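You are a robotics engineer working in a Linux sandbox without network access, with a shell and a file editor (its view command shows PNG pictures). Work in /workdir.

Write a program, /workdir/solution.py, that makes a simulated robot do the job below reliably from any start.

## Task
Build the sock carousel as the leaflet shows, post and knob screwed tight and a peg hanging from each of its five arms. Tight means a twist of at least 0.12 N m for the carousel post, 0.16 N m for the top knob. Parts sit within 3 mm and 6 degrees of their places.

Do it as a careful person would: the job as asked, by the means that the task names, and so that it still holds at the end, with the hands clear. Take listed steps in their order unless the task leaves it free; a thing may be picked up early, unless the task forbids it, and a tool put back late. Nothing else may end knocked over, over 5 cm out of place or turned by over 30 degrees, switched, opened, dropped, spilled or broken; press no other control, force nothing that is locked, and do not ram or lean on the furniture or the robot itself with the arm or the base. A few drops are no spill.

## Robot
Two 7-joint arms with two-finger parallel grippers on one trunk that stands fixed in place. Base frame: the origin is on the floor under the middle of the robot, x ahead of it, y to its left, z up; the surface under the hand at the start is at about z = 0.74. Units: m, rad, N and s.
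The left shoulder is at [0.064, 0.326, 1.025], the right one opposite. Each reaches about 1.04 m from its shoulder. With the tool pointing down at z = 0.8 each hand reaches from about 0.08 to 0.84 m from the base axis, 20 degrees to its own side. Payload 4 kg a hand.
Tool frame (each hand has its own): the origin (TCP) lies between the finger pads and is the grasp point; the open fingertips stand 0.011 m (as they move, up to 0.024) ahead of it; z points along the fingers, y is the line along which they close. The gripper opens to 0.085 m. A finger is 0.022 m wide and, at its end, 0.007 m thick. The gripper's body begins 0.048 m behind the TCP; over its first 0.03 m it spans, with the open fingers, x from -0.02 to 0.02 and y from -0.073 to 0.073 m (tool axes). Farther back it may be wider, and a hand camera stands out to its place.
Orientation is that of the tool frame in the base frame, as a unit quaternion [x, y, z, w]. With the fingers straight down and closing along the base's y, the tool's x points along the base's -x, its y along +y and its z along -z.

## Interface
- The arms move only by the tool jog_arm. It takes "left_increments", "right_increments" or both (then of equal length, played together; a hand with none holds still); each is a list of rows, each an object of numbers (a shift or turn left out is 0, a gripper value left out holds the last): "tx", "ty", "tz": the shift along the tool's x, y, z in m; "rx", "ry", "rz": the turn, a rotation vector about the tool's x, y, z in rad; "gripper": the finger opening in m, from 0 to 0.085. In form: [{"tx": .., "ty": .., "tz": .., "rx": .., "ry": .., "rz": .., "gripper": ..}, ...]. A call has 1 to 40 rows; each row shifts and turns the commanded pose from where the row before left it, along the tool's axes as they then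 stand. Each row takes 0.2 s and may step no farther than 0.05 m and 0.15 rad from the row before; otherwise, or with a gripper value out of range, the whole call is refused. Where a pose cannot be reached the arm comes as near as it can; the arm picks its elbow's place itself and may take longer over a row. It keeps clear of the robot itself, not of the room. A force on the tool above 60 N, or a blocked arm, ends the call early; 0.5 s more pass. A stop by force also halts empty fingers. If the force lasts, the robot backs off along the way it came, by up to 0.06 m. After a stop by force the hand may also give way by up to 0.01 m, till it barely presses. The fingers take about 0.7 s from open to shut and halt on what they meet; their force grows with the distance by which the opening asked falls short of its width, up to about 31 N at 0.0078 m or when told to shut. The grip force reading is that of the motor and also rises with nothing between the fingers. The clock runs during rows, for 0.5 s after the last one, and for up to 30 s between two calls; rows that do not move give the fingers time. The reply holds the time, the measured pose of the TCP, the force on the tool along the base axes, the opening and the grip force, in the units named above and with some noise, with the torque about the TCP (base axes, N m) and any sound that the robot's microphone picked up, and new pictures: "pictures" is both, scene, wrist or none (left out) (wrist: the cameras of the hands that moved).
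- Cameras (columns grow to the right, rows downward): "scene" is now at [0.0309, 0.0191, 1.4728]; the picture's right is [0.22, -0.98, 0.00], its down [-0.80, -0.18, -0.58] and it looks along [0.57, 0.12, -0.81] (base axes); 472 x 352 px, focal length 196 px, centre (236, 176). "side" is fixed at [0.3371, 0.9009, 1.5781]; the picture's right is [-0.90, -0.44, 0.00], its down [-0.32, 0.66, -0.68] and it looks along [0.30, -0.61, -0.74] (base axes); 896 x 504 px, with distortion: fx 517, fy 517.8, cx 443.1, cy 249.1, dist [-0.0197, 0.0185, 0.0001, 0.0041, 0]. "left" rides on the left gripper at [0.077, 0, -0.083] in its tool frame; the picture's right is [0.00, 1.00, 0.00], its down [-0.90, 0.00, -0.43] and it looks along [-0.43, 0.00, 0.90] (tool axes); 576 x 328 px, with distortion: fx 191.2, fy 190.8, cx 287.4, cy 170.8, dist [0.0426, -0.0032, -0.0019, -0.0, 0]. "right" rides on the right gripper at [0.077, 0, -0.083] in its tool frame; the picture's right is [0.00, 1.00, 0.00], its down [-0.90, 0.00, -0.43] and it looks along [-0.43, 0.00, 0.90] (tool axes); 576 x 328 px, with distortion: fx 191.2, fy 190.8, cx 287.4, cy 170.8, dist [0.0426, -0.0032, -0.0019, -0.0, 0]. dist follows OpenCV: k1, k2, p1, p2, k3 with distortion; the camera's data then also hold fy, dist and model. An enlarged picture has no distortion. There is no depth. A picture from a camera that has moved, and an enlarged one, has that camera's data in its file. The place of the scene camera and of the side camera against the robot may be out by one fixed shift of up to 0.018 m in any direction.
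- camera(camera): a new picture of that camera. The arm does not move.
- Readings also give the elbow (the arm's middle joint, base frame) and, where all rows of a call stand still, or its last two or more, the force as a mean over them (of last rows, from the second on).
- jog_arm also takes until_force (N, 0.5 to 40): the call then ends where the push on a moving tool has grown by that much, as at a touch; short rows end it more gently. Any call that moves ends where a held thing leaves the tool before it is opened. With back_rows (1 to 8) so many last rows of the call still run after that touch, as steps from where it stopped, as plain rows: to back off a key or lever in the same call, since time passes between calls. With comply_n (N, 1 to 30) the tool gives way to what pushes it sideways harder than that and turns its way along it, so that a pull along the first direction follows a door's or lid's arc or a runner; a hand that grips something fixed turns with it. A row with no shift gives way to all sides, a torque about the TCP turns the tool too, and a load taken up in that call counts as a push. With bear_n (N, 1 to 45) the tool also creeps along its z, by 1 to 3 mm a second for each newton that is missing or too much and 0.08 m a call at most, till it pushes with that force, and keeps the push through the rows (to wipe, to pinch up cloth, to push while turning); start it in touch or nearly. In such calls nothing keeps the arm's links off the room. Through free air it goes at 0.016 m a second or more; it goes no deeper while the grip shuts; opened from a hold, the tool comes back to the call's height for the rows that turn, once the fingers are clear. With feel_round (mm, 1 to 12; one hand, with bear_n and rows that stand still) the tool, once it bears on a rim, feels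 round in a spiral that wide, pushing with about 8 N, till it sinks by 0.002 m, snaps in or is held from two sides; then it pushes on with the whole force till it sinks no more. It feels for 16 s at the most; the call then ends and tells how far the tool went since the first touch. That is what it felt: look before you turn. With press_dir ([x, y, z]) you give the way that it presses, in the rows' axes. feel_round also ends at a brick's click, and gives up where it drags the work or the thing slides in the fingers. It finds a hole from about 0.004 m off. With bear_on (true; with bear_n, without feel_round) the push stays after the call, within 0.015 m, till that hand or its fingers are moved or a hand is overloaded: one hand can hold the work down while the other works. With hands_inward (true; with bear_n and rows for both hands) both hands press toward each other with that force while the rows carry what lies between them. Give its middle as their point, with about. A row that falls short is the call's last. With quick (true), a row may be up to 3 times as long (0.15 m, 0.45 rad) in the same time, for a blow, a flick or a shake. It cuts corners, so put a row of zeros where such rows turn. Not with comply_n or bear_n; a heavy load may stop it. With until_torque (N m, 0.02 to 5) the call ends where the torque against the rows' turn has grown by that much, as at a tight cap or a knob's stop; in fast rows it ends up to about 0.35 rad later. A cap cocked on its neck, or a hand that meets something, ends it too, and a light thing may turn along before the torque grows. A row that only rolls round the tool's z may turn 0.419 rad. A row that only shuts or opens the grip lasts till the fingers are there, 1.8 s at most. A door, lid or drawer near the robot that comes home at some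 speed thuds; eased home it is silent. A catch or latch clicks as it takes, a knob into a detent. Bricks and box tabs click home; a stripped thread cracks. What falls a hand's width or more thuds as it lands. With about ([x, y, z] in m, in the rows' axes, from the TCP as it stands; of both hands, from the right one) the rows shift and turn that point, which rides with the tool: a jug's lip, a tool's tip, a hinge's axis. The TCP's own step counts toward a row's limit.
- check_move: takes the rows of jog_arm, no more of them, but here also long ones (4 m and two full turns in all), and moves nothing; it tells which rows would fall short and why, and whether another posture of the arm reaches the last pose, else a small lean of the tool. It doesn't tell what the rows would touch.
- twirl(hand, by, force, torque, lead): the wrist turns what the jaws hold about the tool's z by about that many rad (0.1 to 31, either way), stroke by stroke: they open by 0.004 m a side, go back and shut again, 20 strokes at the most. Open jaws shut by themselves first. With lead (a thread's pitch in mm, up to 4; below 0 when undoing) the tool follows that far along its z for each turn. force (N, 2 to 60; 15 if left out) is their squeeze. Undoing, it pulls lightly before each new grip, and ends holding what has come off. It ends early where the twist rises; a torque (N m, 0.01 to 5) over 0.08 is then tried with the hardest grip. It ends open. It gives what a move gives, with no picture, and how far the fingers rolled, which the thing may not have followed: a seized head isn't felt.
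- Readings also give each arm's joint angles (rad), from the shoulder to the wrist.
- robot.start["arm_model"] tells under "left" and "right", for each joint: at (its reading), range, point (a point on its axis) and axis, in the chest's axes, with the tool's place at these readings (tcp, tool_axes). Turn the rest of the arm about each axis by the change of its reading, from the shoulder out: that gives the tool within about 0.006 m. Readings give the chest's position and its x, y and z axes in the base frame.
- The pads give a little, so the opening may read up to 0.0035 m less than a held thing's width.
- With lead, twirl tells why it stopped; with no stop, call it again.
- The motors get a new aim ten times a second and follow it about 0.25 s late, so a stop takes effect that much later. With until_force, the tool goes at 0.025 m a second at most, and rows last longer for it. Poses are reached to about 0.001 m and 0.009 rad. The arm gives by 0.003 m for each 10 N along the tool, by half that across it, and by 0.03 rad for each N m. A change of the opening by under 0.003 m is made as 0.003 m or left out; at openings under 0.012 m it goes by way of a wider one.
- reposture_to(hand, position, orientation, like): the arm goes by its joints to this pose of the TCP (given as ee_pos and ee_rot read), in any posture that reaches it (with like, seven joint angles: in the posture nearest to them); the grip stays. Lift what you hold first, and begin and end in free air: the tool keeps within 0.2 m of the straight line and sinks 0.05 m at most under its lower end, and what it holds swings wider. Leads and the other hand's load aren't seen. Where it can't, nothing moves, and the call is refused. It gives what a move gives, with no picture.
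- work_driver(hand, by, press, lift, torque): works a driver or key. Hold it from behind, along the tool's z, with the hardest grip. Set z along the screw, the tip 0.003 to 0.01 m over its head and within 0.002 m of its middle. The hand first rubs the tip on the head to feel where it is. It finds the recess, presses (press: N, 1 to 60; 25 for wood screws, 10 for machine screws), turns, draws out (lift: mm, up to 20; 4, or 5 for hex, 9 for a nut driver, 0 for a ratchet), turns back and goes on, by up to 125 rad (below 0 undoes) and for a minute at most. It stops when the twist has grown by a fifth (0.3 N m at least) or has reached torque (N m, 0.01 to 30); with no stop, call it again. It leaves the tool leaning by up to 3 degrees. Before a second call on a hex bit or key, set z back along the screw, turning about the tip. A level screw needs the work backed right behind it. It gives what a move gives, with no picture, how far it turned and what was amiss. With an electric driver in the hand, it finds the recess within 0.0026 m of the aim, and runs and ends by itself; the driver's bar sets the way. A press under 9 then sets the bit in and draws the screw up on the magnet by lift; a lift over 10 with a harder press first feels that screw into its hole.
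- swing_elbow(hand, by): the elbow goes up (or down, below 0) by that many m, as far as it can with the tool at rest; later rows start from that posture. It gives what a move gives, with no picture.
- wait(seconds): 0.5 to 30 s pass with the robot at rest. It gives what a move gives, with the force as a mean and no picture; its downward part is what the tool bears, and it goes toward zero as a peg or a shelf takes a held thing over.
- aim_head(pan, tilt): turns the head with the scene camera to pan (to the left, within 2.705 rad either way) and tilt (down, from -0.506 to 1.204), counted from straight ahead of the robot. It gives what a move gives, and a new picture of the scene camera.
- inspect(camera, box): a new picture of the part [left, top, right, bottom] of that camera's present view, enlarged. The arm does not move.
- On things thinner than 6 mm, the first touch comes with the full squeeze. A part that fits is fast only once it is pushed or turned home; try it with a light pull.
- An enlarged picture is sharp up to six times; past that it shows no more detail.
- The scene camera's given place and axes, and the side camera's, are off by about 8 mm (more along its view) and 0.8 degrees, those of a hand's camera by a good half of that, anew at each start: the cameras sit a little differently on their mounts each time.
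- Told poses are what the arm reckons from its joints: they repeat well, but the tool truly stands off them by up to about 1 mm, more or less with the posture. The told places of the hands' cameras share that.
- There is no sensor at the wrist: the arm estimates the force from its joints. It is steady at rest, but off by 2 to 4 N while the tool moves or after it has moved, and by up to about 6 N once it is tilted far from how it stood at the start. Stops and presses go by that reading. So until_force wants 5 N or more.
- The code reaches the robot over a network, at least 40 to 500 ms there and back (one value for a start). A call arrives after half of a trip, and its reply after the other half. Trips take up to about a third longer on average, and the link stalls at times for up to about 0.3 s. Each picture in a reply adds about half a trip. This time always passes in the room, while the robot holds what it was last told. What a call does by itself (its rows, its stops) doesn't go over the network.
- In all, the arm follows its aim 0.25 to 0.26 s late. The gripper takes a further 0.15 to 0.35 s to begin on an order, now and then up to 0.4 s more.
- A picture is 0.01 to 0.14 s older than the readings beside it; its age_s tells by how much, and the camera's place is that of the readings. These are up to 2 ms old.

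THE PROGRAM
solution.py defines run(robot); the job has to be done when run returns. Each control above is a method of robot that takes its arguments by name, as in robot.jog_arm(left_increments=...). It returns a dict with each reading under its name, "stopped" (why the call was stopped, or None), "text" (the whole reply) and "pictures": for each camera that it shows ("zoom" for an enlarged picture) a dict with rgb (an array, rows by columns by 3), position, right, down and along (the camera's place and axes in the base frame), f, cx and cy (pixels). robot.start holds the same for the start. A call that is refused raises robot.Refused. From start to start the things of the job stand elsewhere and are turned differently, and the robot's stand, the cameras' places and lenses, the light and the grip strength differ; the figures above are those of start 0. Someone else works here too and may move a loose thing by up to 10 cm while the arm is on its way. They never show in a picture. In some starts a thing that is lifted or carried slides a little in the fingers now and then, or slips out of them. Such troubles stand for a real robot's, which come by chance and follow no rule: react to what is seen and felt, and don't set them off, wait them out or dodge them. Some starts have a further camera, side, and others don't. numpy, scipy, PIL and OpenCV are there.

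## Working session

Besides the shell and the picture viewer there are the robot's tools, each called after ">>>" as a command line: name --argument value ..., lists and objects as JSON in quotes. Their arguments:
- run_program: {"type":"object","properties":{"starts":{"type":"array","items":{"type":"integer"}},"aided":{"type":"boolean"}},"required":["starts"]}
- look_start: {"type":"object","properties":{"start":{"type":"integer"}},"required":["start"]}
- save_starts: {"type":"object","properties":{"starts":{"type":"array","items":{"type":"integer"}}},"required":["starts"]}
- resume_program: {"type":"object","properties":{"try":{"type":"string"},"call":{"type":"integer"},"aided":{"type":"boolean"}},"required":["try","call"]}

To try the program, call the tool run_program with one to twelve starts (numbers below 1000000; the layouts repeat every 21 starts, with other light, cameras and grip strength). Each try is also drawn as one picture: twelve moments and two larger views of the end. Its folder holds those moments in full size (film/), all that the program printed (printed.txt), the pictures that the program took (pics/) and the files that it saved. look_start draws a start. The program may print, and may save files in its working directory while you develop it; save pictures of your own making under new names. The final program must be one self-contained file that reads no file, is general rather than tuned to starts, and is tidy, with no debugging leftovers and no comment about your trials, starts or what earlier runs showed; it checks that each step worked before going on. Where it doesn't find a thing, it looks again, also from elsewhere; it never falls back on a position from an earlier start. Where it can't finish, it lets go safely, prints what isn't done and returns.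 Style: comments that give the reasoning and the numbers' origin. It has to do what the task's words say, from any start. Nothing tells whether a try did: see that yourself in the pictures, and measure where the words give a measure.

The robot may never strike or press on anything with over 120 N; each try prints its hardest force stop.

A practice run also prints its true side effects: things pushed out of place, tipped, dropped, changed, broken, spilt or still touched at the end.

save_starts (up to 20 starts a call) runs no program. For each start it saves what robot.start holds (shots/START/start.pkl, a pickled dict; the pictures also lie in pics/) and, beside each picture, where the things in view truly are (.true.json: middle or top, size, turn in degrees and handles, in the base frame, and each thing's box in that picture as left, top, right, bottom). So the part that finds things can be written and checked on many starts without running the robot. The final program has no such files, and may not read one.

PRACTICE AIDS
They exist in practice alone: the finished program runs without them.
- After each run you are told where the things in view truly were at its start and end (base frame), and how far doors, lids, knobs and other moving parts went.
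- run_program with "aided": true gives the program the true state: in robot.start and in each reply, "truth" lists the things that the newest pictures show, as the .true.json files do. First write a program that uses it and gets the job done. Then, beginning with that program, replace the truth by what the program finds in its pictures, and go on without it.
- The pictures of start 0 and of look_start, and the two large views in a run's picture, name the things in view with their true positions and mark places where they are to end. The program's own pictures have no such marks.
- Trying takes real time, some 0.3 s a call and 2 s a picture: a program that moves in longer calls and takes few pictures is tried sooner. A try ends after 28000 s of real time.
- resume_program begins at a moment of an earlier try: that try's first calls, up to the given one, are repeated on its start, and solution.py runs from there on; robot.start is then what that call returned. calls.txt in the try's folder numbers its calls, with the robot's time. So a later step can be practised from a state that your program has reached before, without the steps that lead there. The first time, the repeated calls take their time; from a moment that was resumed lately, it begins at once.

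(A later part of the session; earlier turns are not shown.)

View /workdir/v/s4.png

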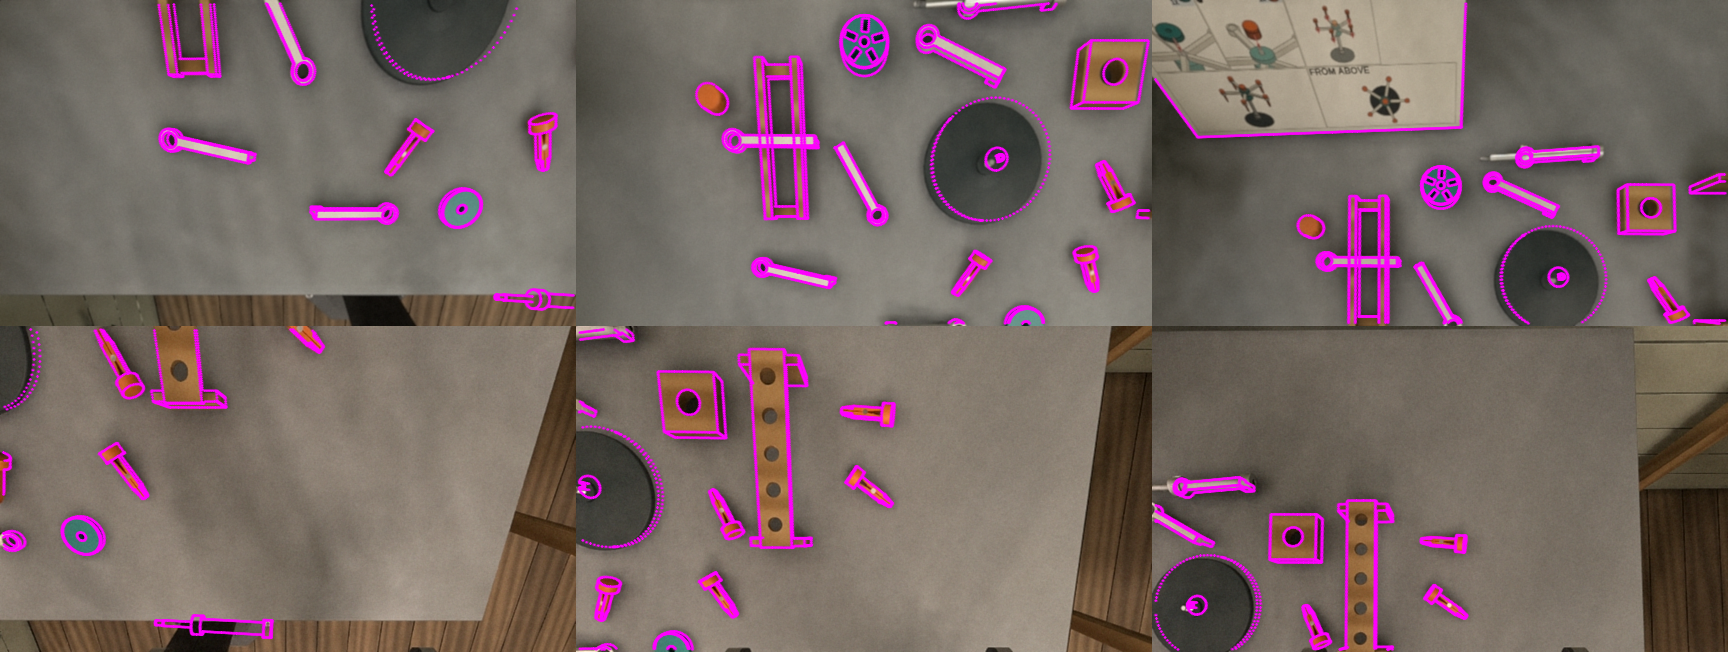

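View /workdir/v/s5.png

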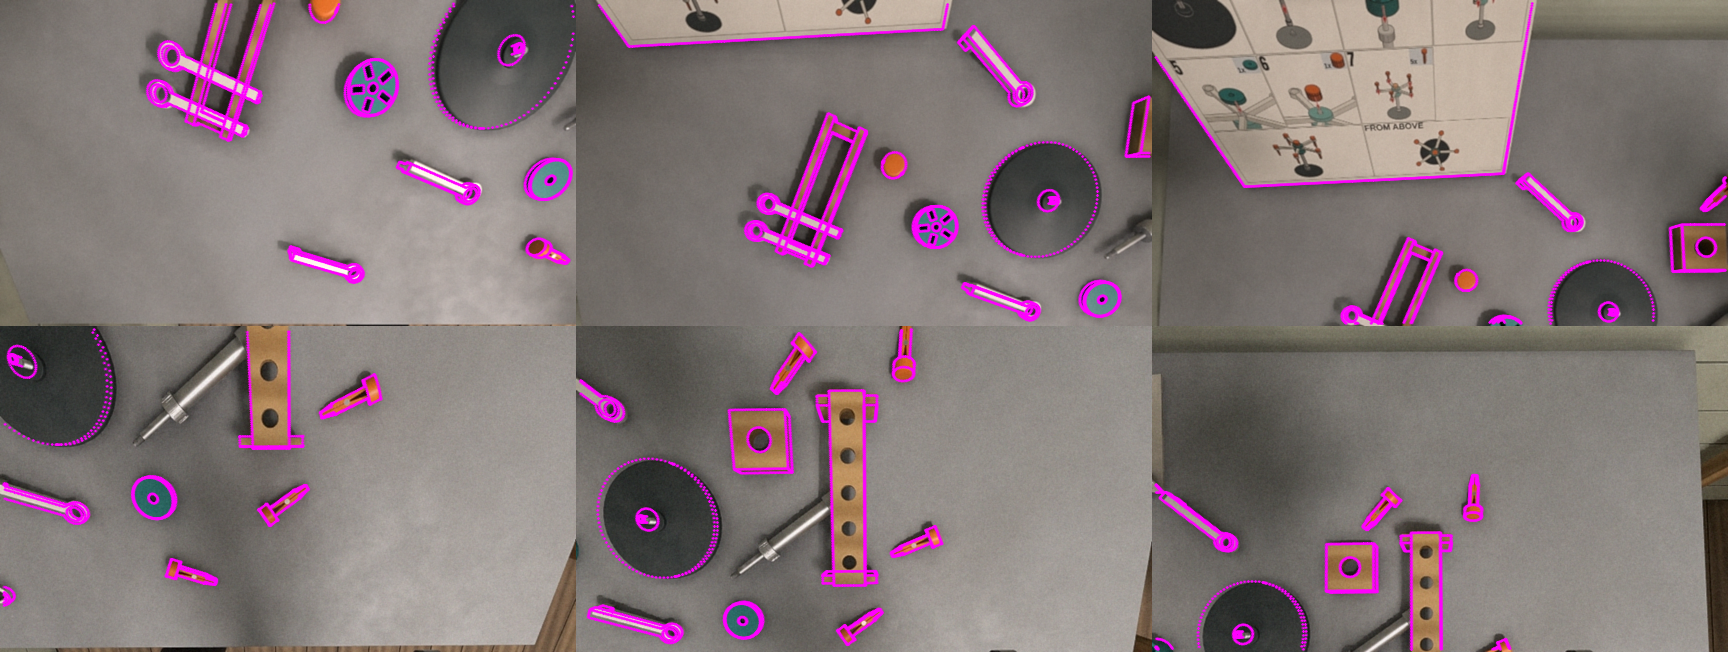

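View /workdir/v/a.png

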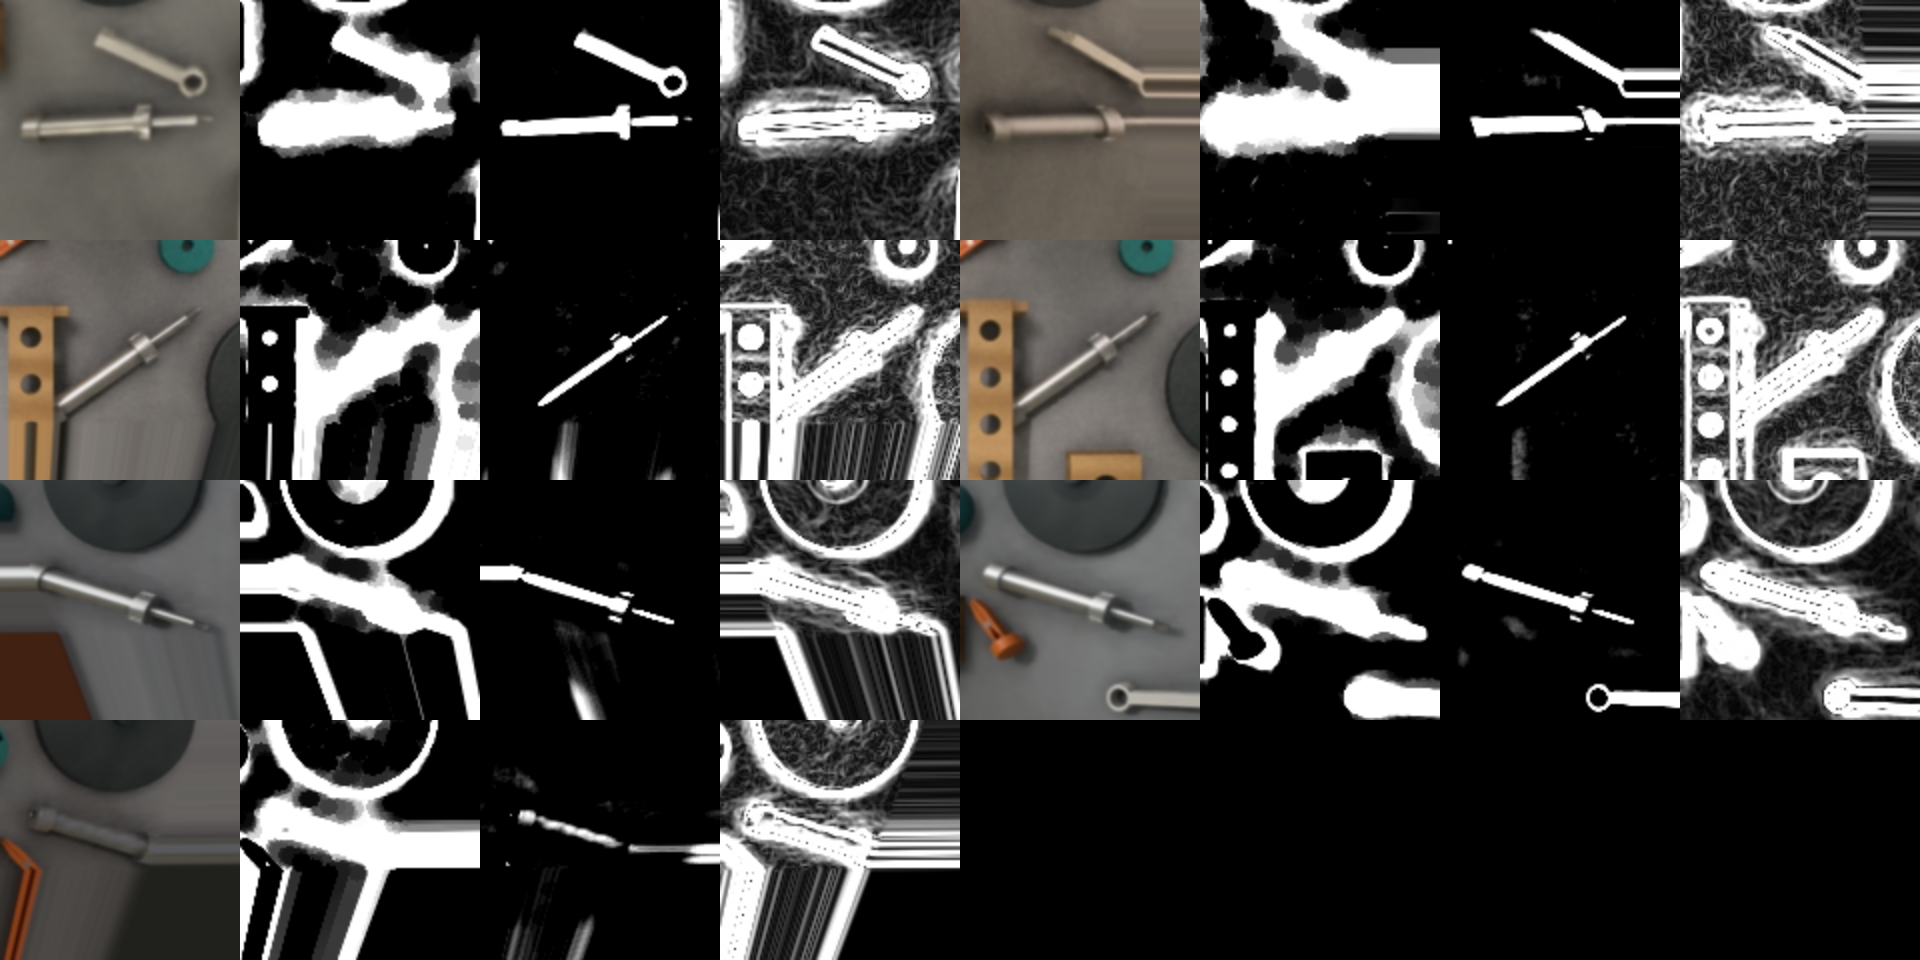

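View /workdir/v/a.png

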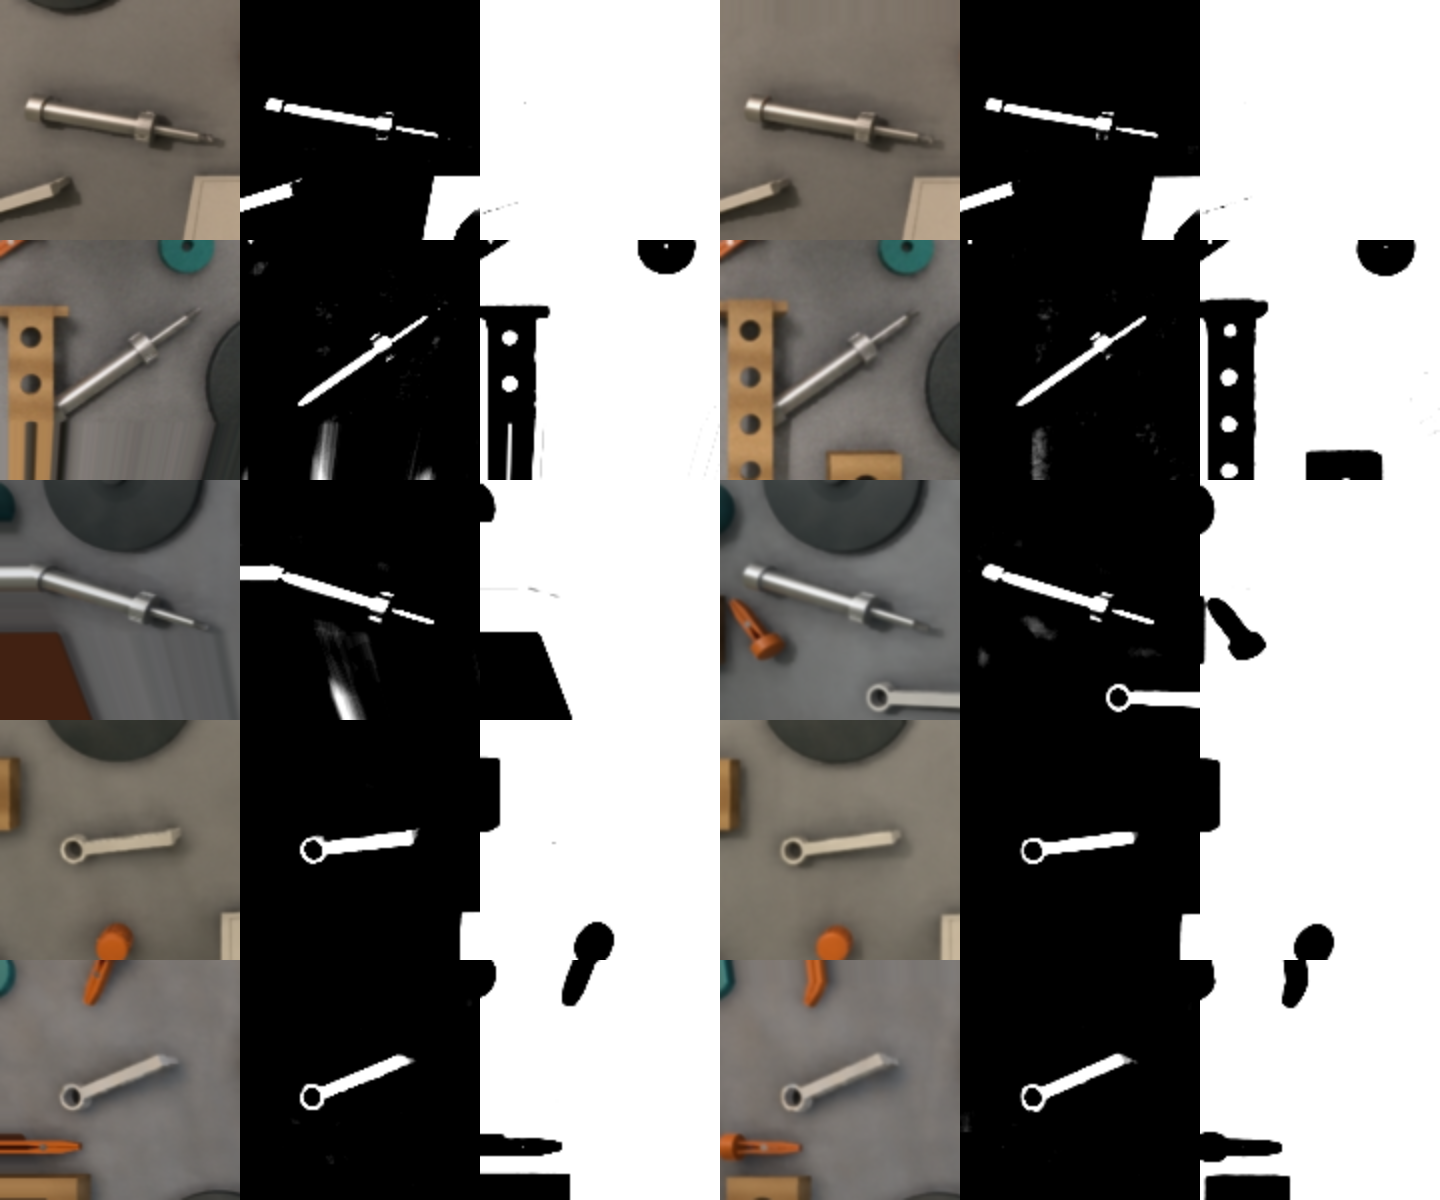

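```bash
cd /workdir && ls && wc -l src/*.py && cat src/00_head.py src/10_geometry.py src/20_parts.py
```

```text
dev.py
devhook.py
ex
mk.py
pics
runs
shots
solution.py
src
start0
tools.py
v
   13 src/00_head.py
  204 src/10_geometry.py
  166 src/20_parts.py
  397 src/30_vision.py
  145 src/40_world.py
  175 src/50_arms.py
  228 src/60_planning.py
   84 src/70_looking.py
   96 src/80_handling.py
 1508 total
"""Builds the sock carousel."""

import functools
import itertools
from collections import namedtuple

import cv2
import numpy as np
from scipy import ndimage
from scipy.optimize import least_squares
from scipy.spatial import KDTree
from scipy.spatial.transform import Rotation

# ---------------------------------------------------------------- frames and solids

MM = 0.001
UP = np.array([0.0, 0.0, 1.0])


def turn(rotvec):
    return Rotation.from_rotvec(rotvec).as_matrix()


def about_x(angle):
    return turn([angle, 0, 0])


def about_y(angle):
    return turn([0, angle, 0])


def about_z(angle):
    return turn([0, 0, angle])


def unit(v):
    v = np.asarray(v, float)
    return v / np.maximum(np.linalg.norm(v, axis=-1, keepdims=True), 1e-12)


def wrap(angle, period=2 * np.pi):
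    return (angle + period / 2) % period - period / 2


def heading(v):
    return np.arctan2(v[1], v[0])


def angle_between(a, b):
    return np.arccos(np.clip(unit(a) @ unit(b), -1, 1))


def least_turn(a, b):
    """The smallest rotation that takes direction a to direction b."""
    return turn(unit(np.cross(a, b)) * angle_between(a, b))


class Pose:
    """A rigid frame. a @ b chains two frames; a(points) maps points out of frame a."""

    def __init__(self, p=(0, 0, 0), R=np.eye(3)):
        self.p, self.R = np.array(p, float), np.array(R, float)

    def __matmul__(self, other):
        return Pose(self(other.p), self.R @ other.R)

    def __call__(self, points):
        return np.asarray(points) @ self.R.T + self.p

    def inv(self):
        return Pose(-self.R.T @ self.p, self.R.T)

    def shifted(self, by):
        return Pose(self.p + by, self.R)

    def turned(self, R, pivot):
        return Pose(R @ (self.p - pivot) + pivot, R @ self.R)

    def gap(self, other):
        """Distance and angle to another frame."""
        return np.linalg.norm(self.p - other.p), Rotation.from_matrix(self.R.T @ other.R).magnitude()

    def toward(self, other, share):
        rotvec = Rotation.from_matrix(self.R.T @ other.R).as_rotvec()
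        return Pose(self.p + share * (other.p - self.p), self.R @ turn(share * rotvec))


def line_marks(a, b, spacing=2 * MM):
    """Points along a straight edge, each with the edge's direction."""
    a, b = np.asarray(a, float), np.asarray(b, float)
    n = max(2, int(np.linalg.norm(b - a) / spacing))
    return a + np.outer((np.arange(n) + 0.5) / n, b - a), np.tile(unit(b - a), (n, 1))


def circle_marks(centre, radius, n=None):
    n = n or int(np.clip(2 * np.pi * radius / (2 * MM), 24, 90))
    a = np.arange(n) * 2 * np.pi / n
    out = np.column_stack([np.cos(a), np.sin(a), 0 * a])
    return centre + radius * out, np.cross(UP, out)


class Round:
    """A cylinder or cone about an upright axis through (x, 0), bored or not. Sizes in mm.

    A blunt one meets its neighbours at so flat an angle that it shows no edges; a fillet rounds its top edge.
    """

    def __init__(self, z0, z1, r0, r1=None, x=0.0, bore=0.0, blunt=False, fillet=0.0):
        self.z0, self.z1, self.r0, self.bore, self.fillet = z0 * MM, z1 * MM, r0 * MM, bore * MM, fillet * MM
        self.r1 = self.r0 if r1 is None else r1 * MM
        self.foot = np.array([x * MM, 0, 0])
        self.rims = [(self.foot + self.z0 * UP, self.r0), (self.foot + self.z1 * UP, self.r1)]
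        self.hull = np.vstack([circle_marks(*rim)[0] for rim in self.rims])
        self.blunt = blunt

    def distance(self, P):
        r, z = np.hypot(P[..., 0] - self.foot[0], P[..., 1]), P[..., 2]
        radial = np.maximum(r - np.interp(z, [self.z0, self.z1], [self.r0, self.r1]),
                            self.bore - r if self.bore else -1.0)
        rounding = self.fillet * (z > (self.z0 + self.z1) / 2)
        radial, axial = radial + rounding, np.maximum(self.z0 - z, z - self.z1) + rounding
        return (np.hypot(np.maximum(radial, 0), np.maximum(axial, 0)) + np.minimum(np.maximum(radial, axial), 0)
                - rounding)

    def edges(self):
        """Points, directions and two ways out of the solid, for each fixed edge."""
        for centre, radius in self.rims[:0 if self.blunt else 1 if self.fillet else 2]:
            P, T = circle_marks(centre, radius)
            yield P, T, np.cross(T, UP), np.cross(T, UP)
            if self.bore:
                P, T = circle_marks(centre, self.bore)
                yield P, T, np.cross(UP, T), np.cross(UP, T)

    def outline(self, eye):
        """The lines along which the mantle and the fillet turn away from the eye."""
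        if self.fillet:
            P, T = circle_marks(self.foot + (self.z1 - self.fillet) * UP, self.r1 - self.fillet)
            normal = unit(np.cross(T, eye - P))
            normal *= np.sign(normal[:, 2:])
            outer = (normal * np.cross(T, UP)).sum(axis=1) > 0
            yield (P + self.fillet * normal)[outer], T[outer]
        v = eye - self.foot
        radius = self.r0 + (self.r1 - self.r0) * (v[2] - self.z0) / (self.z1 - self.z0)
        if self.blunt or abs(radius) >= np.hypot(v[0], v[1]):
            return
        half = np.arccos(radius / np.hypot(v[0], v[1]))
        for a in (heading(v) - half, heading(v) + half):
            out = np.array([np.cos(a), np.sin(a), 0])
            bottom, top = [centre + r * out for centre, r in self.rims]
            yield line_marks(bottom, top - self.fillet * UP)

    def skin(self, spacing):
        corners = np.array([[self.bore, self.z0], [self.r0, self.z0], [self.r1, self.z1], [self.bore, self.z1]])
        rings = np.unique(np.vstack([np.linspace(a, b, int(np.linalg.norm(b - a) / spacing) + 2)
                                     for a, b in zip(corners, corners[1:])]), axis=0)
        return np.vstack([circle_marks(self.foot + z * UP, r, int(2 * np.pi * r / spacing) + 6)[0] for r, z in rings])


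class Block:
    """A box between two corners, in mm."""

    def __init__(self, x, y, z):
        self.lo, self.hi = np.sort(np.array([x, y, z], float) * MM, axis=1).T
        self.hull = np.array(list(itertools.product(*zip(self.lo, self.hi))))

    def distance(self, P):
        d = np.maximum(self.lo - P, P - self.hi)
        return np.linalg.norm(np.maximum(d, 0), axis=-1) + np.minimum(d.max(axis=-1), 0)

    def edges(self):
        for a, b in itertools.combinations(self.hull, 2):
            if np.count_nonzero(a != b) == 1:
                P, T = line_marks(a, b)
                ways = np.diag(np.sign(a - (self.lo + self.hi) / 2))[a == b]
                yield P, T, np.tile(ways[0], (len(P), 1)), np.tile(ways[1], (len(P), 1))

    def outline(self, eye):
        return ()

    def skin(self, spacing):
        axes = [np.linspace(a, b, max(2, int(np.ceil((b - a) / spacing)) + 1)) for a, b in zip(self.lo, self.hi)]
        P = np.array(list(itertools.product(*axes)))
        return P[self.distance(P) > -1e-6]


class Shape:
    """A union of solids.

    marks are further edges in its surface; holes are the dark openings in its flat faces, each an
    outline and the way it faces; grain is the spacing of the points that stand for it as an obstacle.
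    """

    def __init__(self, solids, marks=(), holes=(), grain=5 * MM):
        self.solids, self.holes = solids, holes
        P, T, one, other = map(np.vstack, zip(*[e for s in solids for e in s.edges()]))
        # An edge that is buried in another solid, or flush with it, does not show.
        shows = np.minimum(self.distance(P + 0.3 * MM * one), self.distance(P + 0.3 * MM * other)) > 0.1 * MM
        self.marks = [(P[shows], T[shows])] + list(marks)
        self.hull = np.vstack([s.hull for s in solids])
        self.middle = (self.hull.min(axis=0) + self.hull.max(axis=0)) / 2
        self.radius = np.linalg.norm(self.hull - self.middle, axis=1).max()
        skin = np.vstack([s.skin(grain) for s in solids])
        self.skin = skin[self.distance(skin) > -0.1 * MM]

    def distance(self, P):
        return np.min([s.distance(P) for s in self.solids], axis=0)

    def hides(self, P, eye, margin, reach=0.2):
        """Which points have the shape between themselves and the eye (traced in growing steps)."""
        steps = np.geomspace(0.7 * MM, reach, 36)
        return self.distance(P[:, None] + steps[:, None] * unit(eye - P)[:, None]).min(axis=1) < margin

    def contours(self, eye):
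        """Edge points and directions that an eye in the shape's frame can see."""
        P, T = map(np.vstack, zip(*self.marks, *[line for s in self.solids for line in s.outline(eye)]))
        seen = ~self.hides(P, eye, -0.12 * MM, 2 * self.radius)
        return P[seen], T[seen]

# ---------------------------------------------------------------- the things
# Sizes are in mm, measured on enlarged pictures and between the jaws. Every part has its z upward
# as it sits in the finished carousel, and its origin in the face that it sits on.

TABLE = 0.74
FIFTH = 2 * np.pi / 5
SOCKET_RADIUS, EYE_RADIUS = 18 * MM, 98 * MM  # hub axis to tenon, and tenon to the middle of the eye

Rest = namedtuple("Rest", "name pose period")
Pinch = namedtuple("Pinch", "point across width cost")


class Kind:
    """A sort of thing: its shape, its colour, the ways it can lie, and where it can be pinched."""

    def __init__(self, name, shape, colour, rests, pinches=()):
        self.name, self.shape, self.colour, self.pinches = name, shape, colour, pinches
        self.nose = shape.hull[:, 2].min() * UP  # the end that goes in first
        self.rests = {}
        for rest, R, period, lift in rests:
            # Put its middle over the origin and its lowest point on whatever it lies on.
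            p = -R @ shape.middle
            p[2] = lift * MM - (shape.hull @ R[2]).min()
            self.rests[rest] = Rest(rest, Pose(p, R), period)

    def headings(self, rest):
        """The headings to try in a search: steps that move its ends by about 7 mm."""
        return np.arange(0, self.rests[rest].period + 1e-6, min(7 * MM / self.shape.radius, 0.2))


def rest(name, R=np.eye(3), period=360, lift=0):
    """period: the turn in degrees after which it looks the same again (0 if round)."""
    return name, R, np.radians(period), lift


def pinches_round(z, width, cost=0.0, step=15):
    """A round thing can be pinched across any diameter."""
    return [Pinch(z * MM * UP, about_z(a)[:, 1], width * MM, cost) for a in np.radians(np.arange(0, 360, step))]


def pinches_across(point, axis, width, cost=0.0):
    return [Pinch(np.array(point) * MM, sign * np.eye(3)[axis], width * MM, cost) for sign in (1, -1)]


def ring(z, radius, x=0.0):
    return circle_marks(np.array([x, 0, z]) * MM, radius * MM)


def polygon_marks(corners):
    return [line_marks(a, b) for a, b in zip(corners, np.roll(corners, 1, axis=0))]


def tipped(degrees):
    return about_y(np.radians(degrees))


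OVER = about_x(np.pi)
SOCKETS = [np.array([[10.7, -4.2, 25], [25.3, -4.2, 25], [25.3, 4.2, 25], [10.7, 4.2, 25]]) * MM
           @ about_z(k * FIFTH).T for k in range(5)]
PEG_TAPER = [np.array([[-6.1, y, -40.5], [-3, y, -56], [3, y, -56], [6.1, y, -40.5]]) * MM for y in (-4, 4)]

FOOT = Kind("foot", Shape(
    [Round(0, 9.6, 79.7), Round(9.6, 22, 79.7, 28, blunt=True), Round(22, 28.5, 14, blunt=True),
     Round(28.5, 41, 4), Round(41, 42, 4, 3)], marks=[ring(28.5, 14)], grain=8 * MM),
    "dark", [rest("upright", period=0)], pinches_round(35, 8))

POST = Kind("post", Shape(
    [Round(0, 12, 14), Round(12, 111, 10), Round(111, 125, 15), Round(125, 172, 4.5), Round(172, 184, 3.8)]),
    "metal", [rest("upright", period=0), rest("lying", tipped(89.5))],
    # Its weight is centred 75 mm up the shaft.
    [p for z in (75, 62, 88, 48) for p in pinches_round(z, 20, abs(z - 75) / 30, 180)] + pinches_round(150, 9))
HIGHLIGHT = Round(2, 170, 2)  # the bright streak along the post

HUB = Kind("hub", Shape(
    [Round(0, 24.3, 29), Round(24.3, 25, 29, 28.3)],
    marks=[ring(25, 5.5), ring(0, 5.5)] + [m for corners in SOCKETS for m in polygon_marks(corners)],
    holes=[(corners, UP) for corners in SOCKETS] + [(ring(25, 5)[0], UP), (ring(0, 5)[0], -UP)]),
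    "teal", [rest("upright", period=72), rest("lying", tipped(90)), rest("upside down", OVER, 0)],
    pinches_round(16, 58))

ARM = Kind("arm", Shape(
    [Block((-7, 87), (-6, 6), (0, 12)), Round(0, 12, 13, x=98, bore=9), Block((-7, 7), (-3.75, 3.75), (-18, 0))]),
    "white", [rest("upright", tipped(9.8)), rest("on rails", lift=4),
              rest("on its left", tipped(-3.8) @ about_x(-np.pi / 2)),
              rest("on its right", tipped(-3.8) @ about_x(np.pi / 2)), rest("upside down", OVER)],
    [p for x in (15, 24, 34, 48) for axis in (1, 2) for p in pinches_across((x, 0, 7), axis, 12, (x - 15) / 50)])

DISC = Kind("disc", Shape(
    [Round(0, 9.3, 26.7), Round(9.3, 10, 26.7, 26)], marks=[ring(10, 6)], holes=[(ring(10, 5.5)[0], UP)]),
    "teal", [rest("upright", period=0)], pinches_round(7, 53.4))

KNOB = Kind("knob", Shape(
    [Round(0, 24, 15.8, fillet=4)], marks=[ring(0, 4.7)], holes=[(ring(0, 4.5)[0], -UP)]),
    "orange", [rest("upright", period=0), rest("lying", tipped(90)), rest("upside down", OVER, 0)],
    pinches_round(16, 32))

PEG = Kind("peg", Shape(
    [Round(0, 12.5, 12.8), Block((-6.1, 6.1), (-4, 4), (-40.5, 0)), Block((-3, 3), (-4, 4), (-56, -40.5))],
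    marks=[m for corners in PEG_TAPER for m in polygon_marks(corners)[1:]]),
    "orange", [rest("lying", tipped(80) @ about_z(np.pi / 2)), rest("on edge", tipped(80)),
               rest("upside down", OVER, 0), rest("in the rack", period=0, lift=6)],
    pinches_round(7, 25.6, step=30))

PEG_HEAD = Kind("peg's head", Shape(PEG.shape.solids[:1]), "orange", [])

RACK_HOLES = [np.array([42 * k, 0, 62]) * MM for k in range(-2, 3)]
RACK = Kind("rack", Shape(
    [Block((-112, 112), (-20, 20), (54, 62))] + [Block((s * 100, s * 110), (-35, 35), (0, 54)) for s in (1, -1)],
    holes=[(circle_marks(centre, 8 * MM)[0], UP) for centre in RACK_HOLES], grain=6 * MM),
    "wood", [rest("upright", period=180)])

HOLDER = Kind("holder", Shape([Block((-35, 35), (-35, 35), (0, 25))], marks=[ring(25, 14.5)],
                              holes=[(ring(25, 12)[0], UP)], grain=6 * MM), "wood", [rest("upright", period=90)])

RAILS = Kind("rails", Shape(
    [Block((-100, 100), (s * 17.5, s * 27.5), (0, 22)) for s in (1, -1)]
    + [Block((s * 83, s * 97), (-17.5, 17.5), (0, 8)) for s in (1, -1)], grain=6 * MM),
    "wood", [rest("upright", period=180)])

LEAFLET, HEM = [Kind("leaflet", Shape([Block((0, 2), (-210, 210), (0, height))], grain=10 * MM), None,
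                     [rest("upright", tipped(29.5))]) for height in (340, 60)]


class Thing:
    """One thing on the table or in the carousel, as last seen."""

    def __init__(self, kind, pose, rest=None, score=0.0):
        self.kind, self.shape, self.pose, self.rest, self.score = kind, kind.shape, pose, rest, score

    @classmethod
    def lying(cls, kind, rest, spot, yaw):
        return cls(kind, Pose([spot[0], spot[1], TABLE], about_z(yaw)) @ kind.rests[rest].pose, rest)

    @property
    def middle(self):
        return self.pose(self.shape.middle)

    @property
    def skin(self):
        return self.pose(self.shape.skin)

    def distance(self, points):
        return self.shape.distance(self.pose.inv()(points))


def fingertip(opening):
    """How far the fingertips stand ahead of the TCP: 11 mm when open, more as the 57 mm links swing in."""
    sine = 0.6575 - (0.085 - opening) / 2 / 0.05715
    return 0.011 + 0.0531 * (np.sqrt(1 - sine ** 2) - 0.7534)


@functools.cache
def gripper_shapes(opening_mm):
    """The gripper in its tool frame: the part that its own camera sees, and the whole of it."""
    tip, y = fingertip(opening_mm * MM) / MM, opening_mm / 2
    front = [Block((-20, 20), (-73, 73), (-85, -62)), Block((-20, 20), (-30, 30), (-62, -48))]
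    for s in (1, -1):
        front += [Block((-11, 11), (s * y, s * (y + 7.5)), (tip - 7, tip)),
                  Block((-11, 11), (s * y, s * (y + 14)), (tip - 39, tip - 6)),
                  Block((-16, 16), (s * y, s * min(y + 38, 76)), (tip - 55, tip - 39)),
                  Block((-20, 20), (s * y, s * min(y + 58, 76)), (-62, tip - 50))]
    back = [Round(-360, -85, 46), Block((-56, 0), (-15, 15), (-120, -82)),
            Block((0, 100), (-25, 25), (-128, -81)), Block((0, 87), (-46, 46), (-205, -135))]
    return Shape(front, grain=0.1), Shape(front + back, grain=0.1)
```

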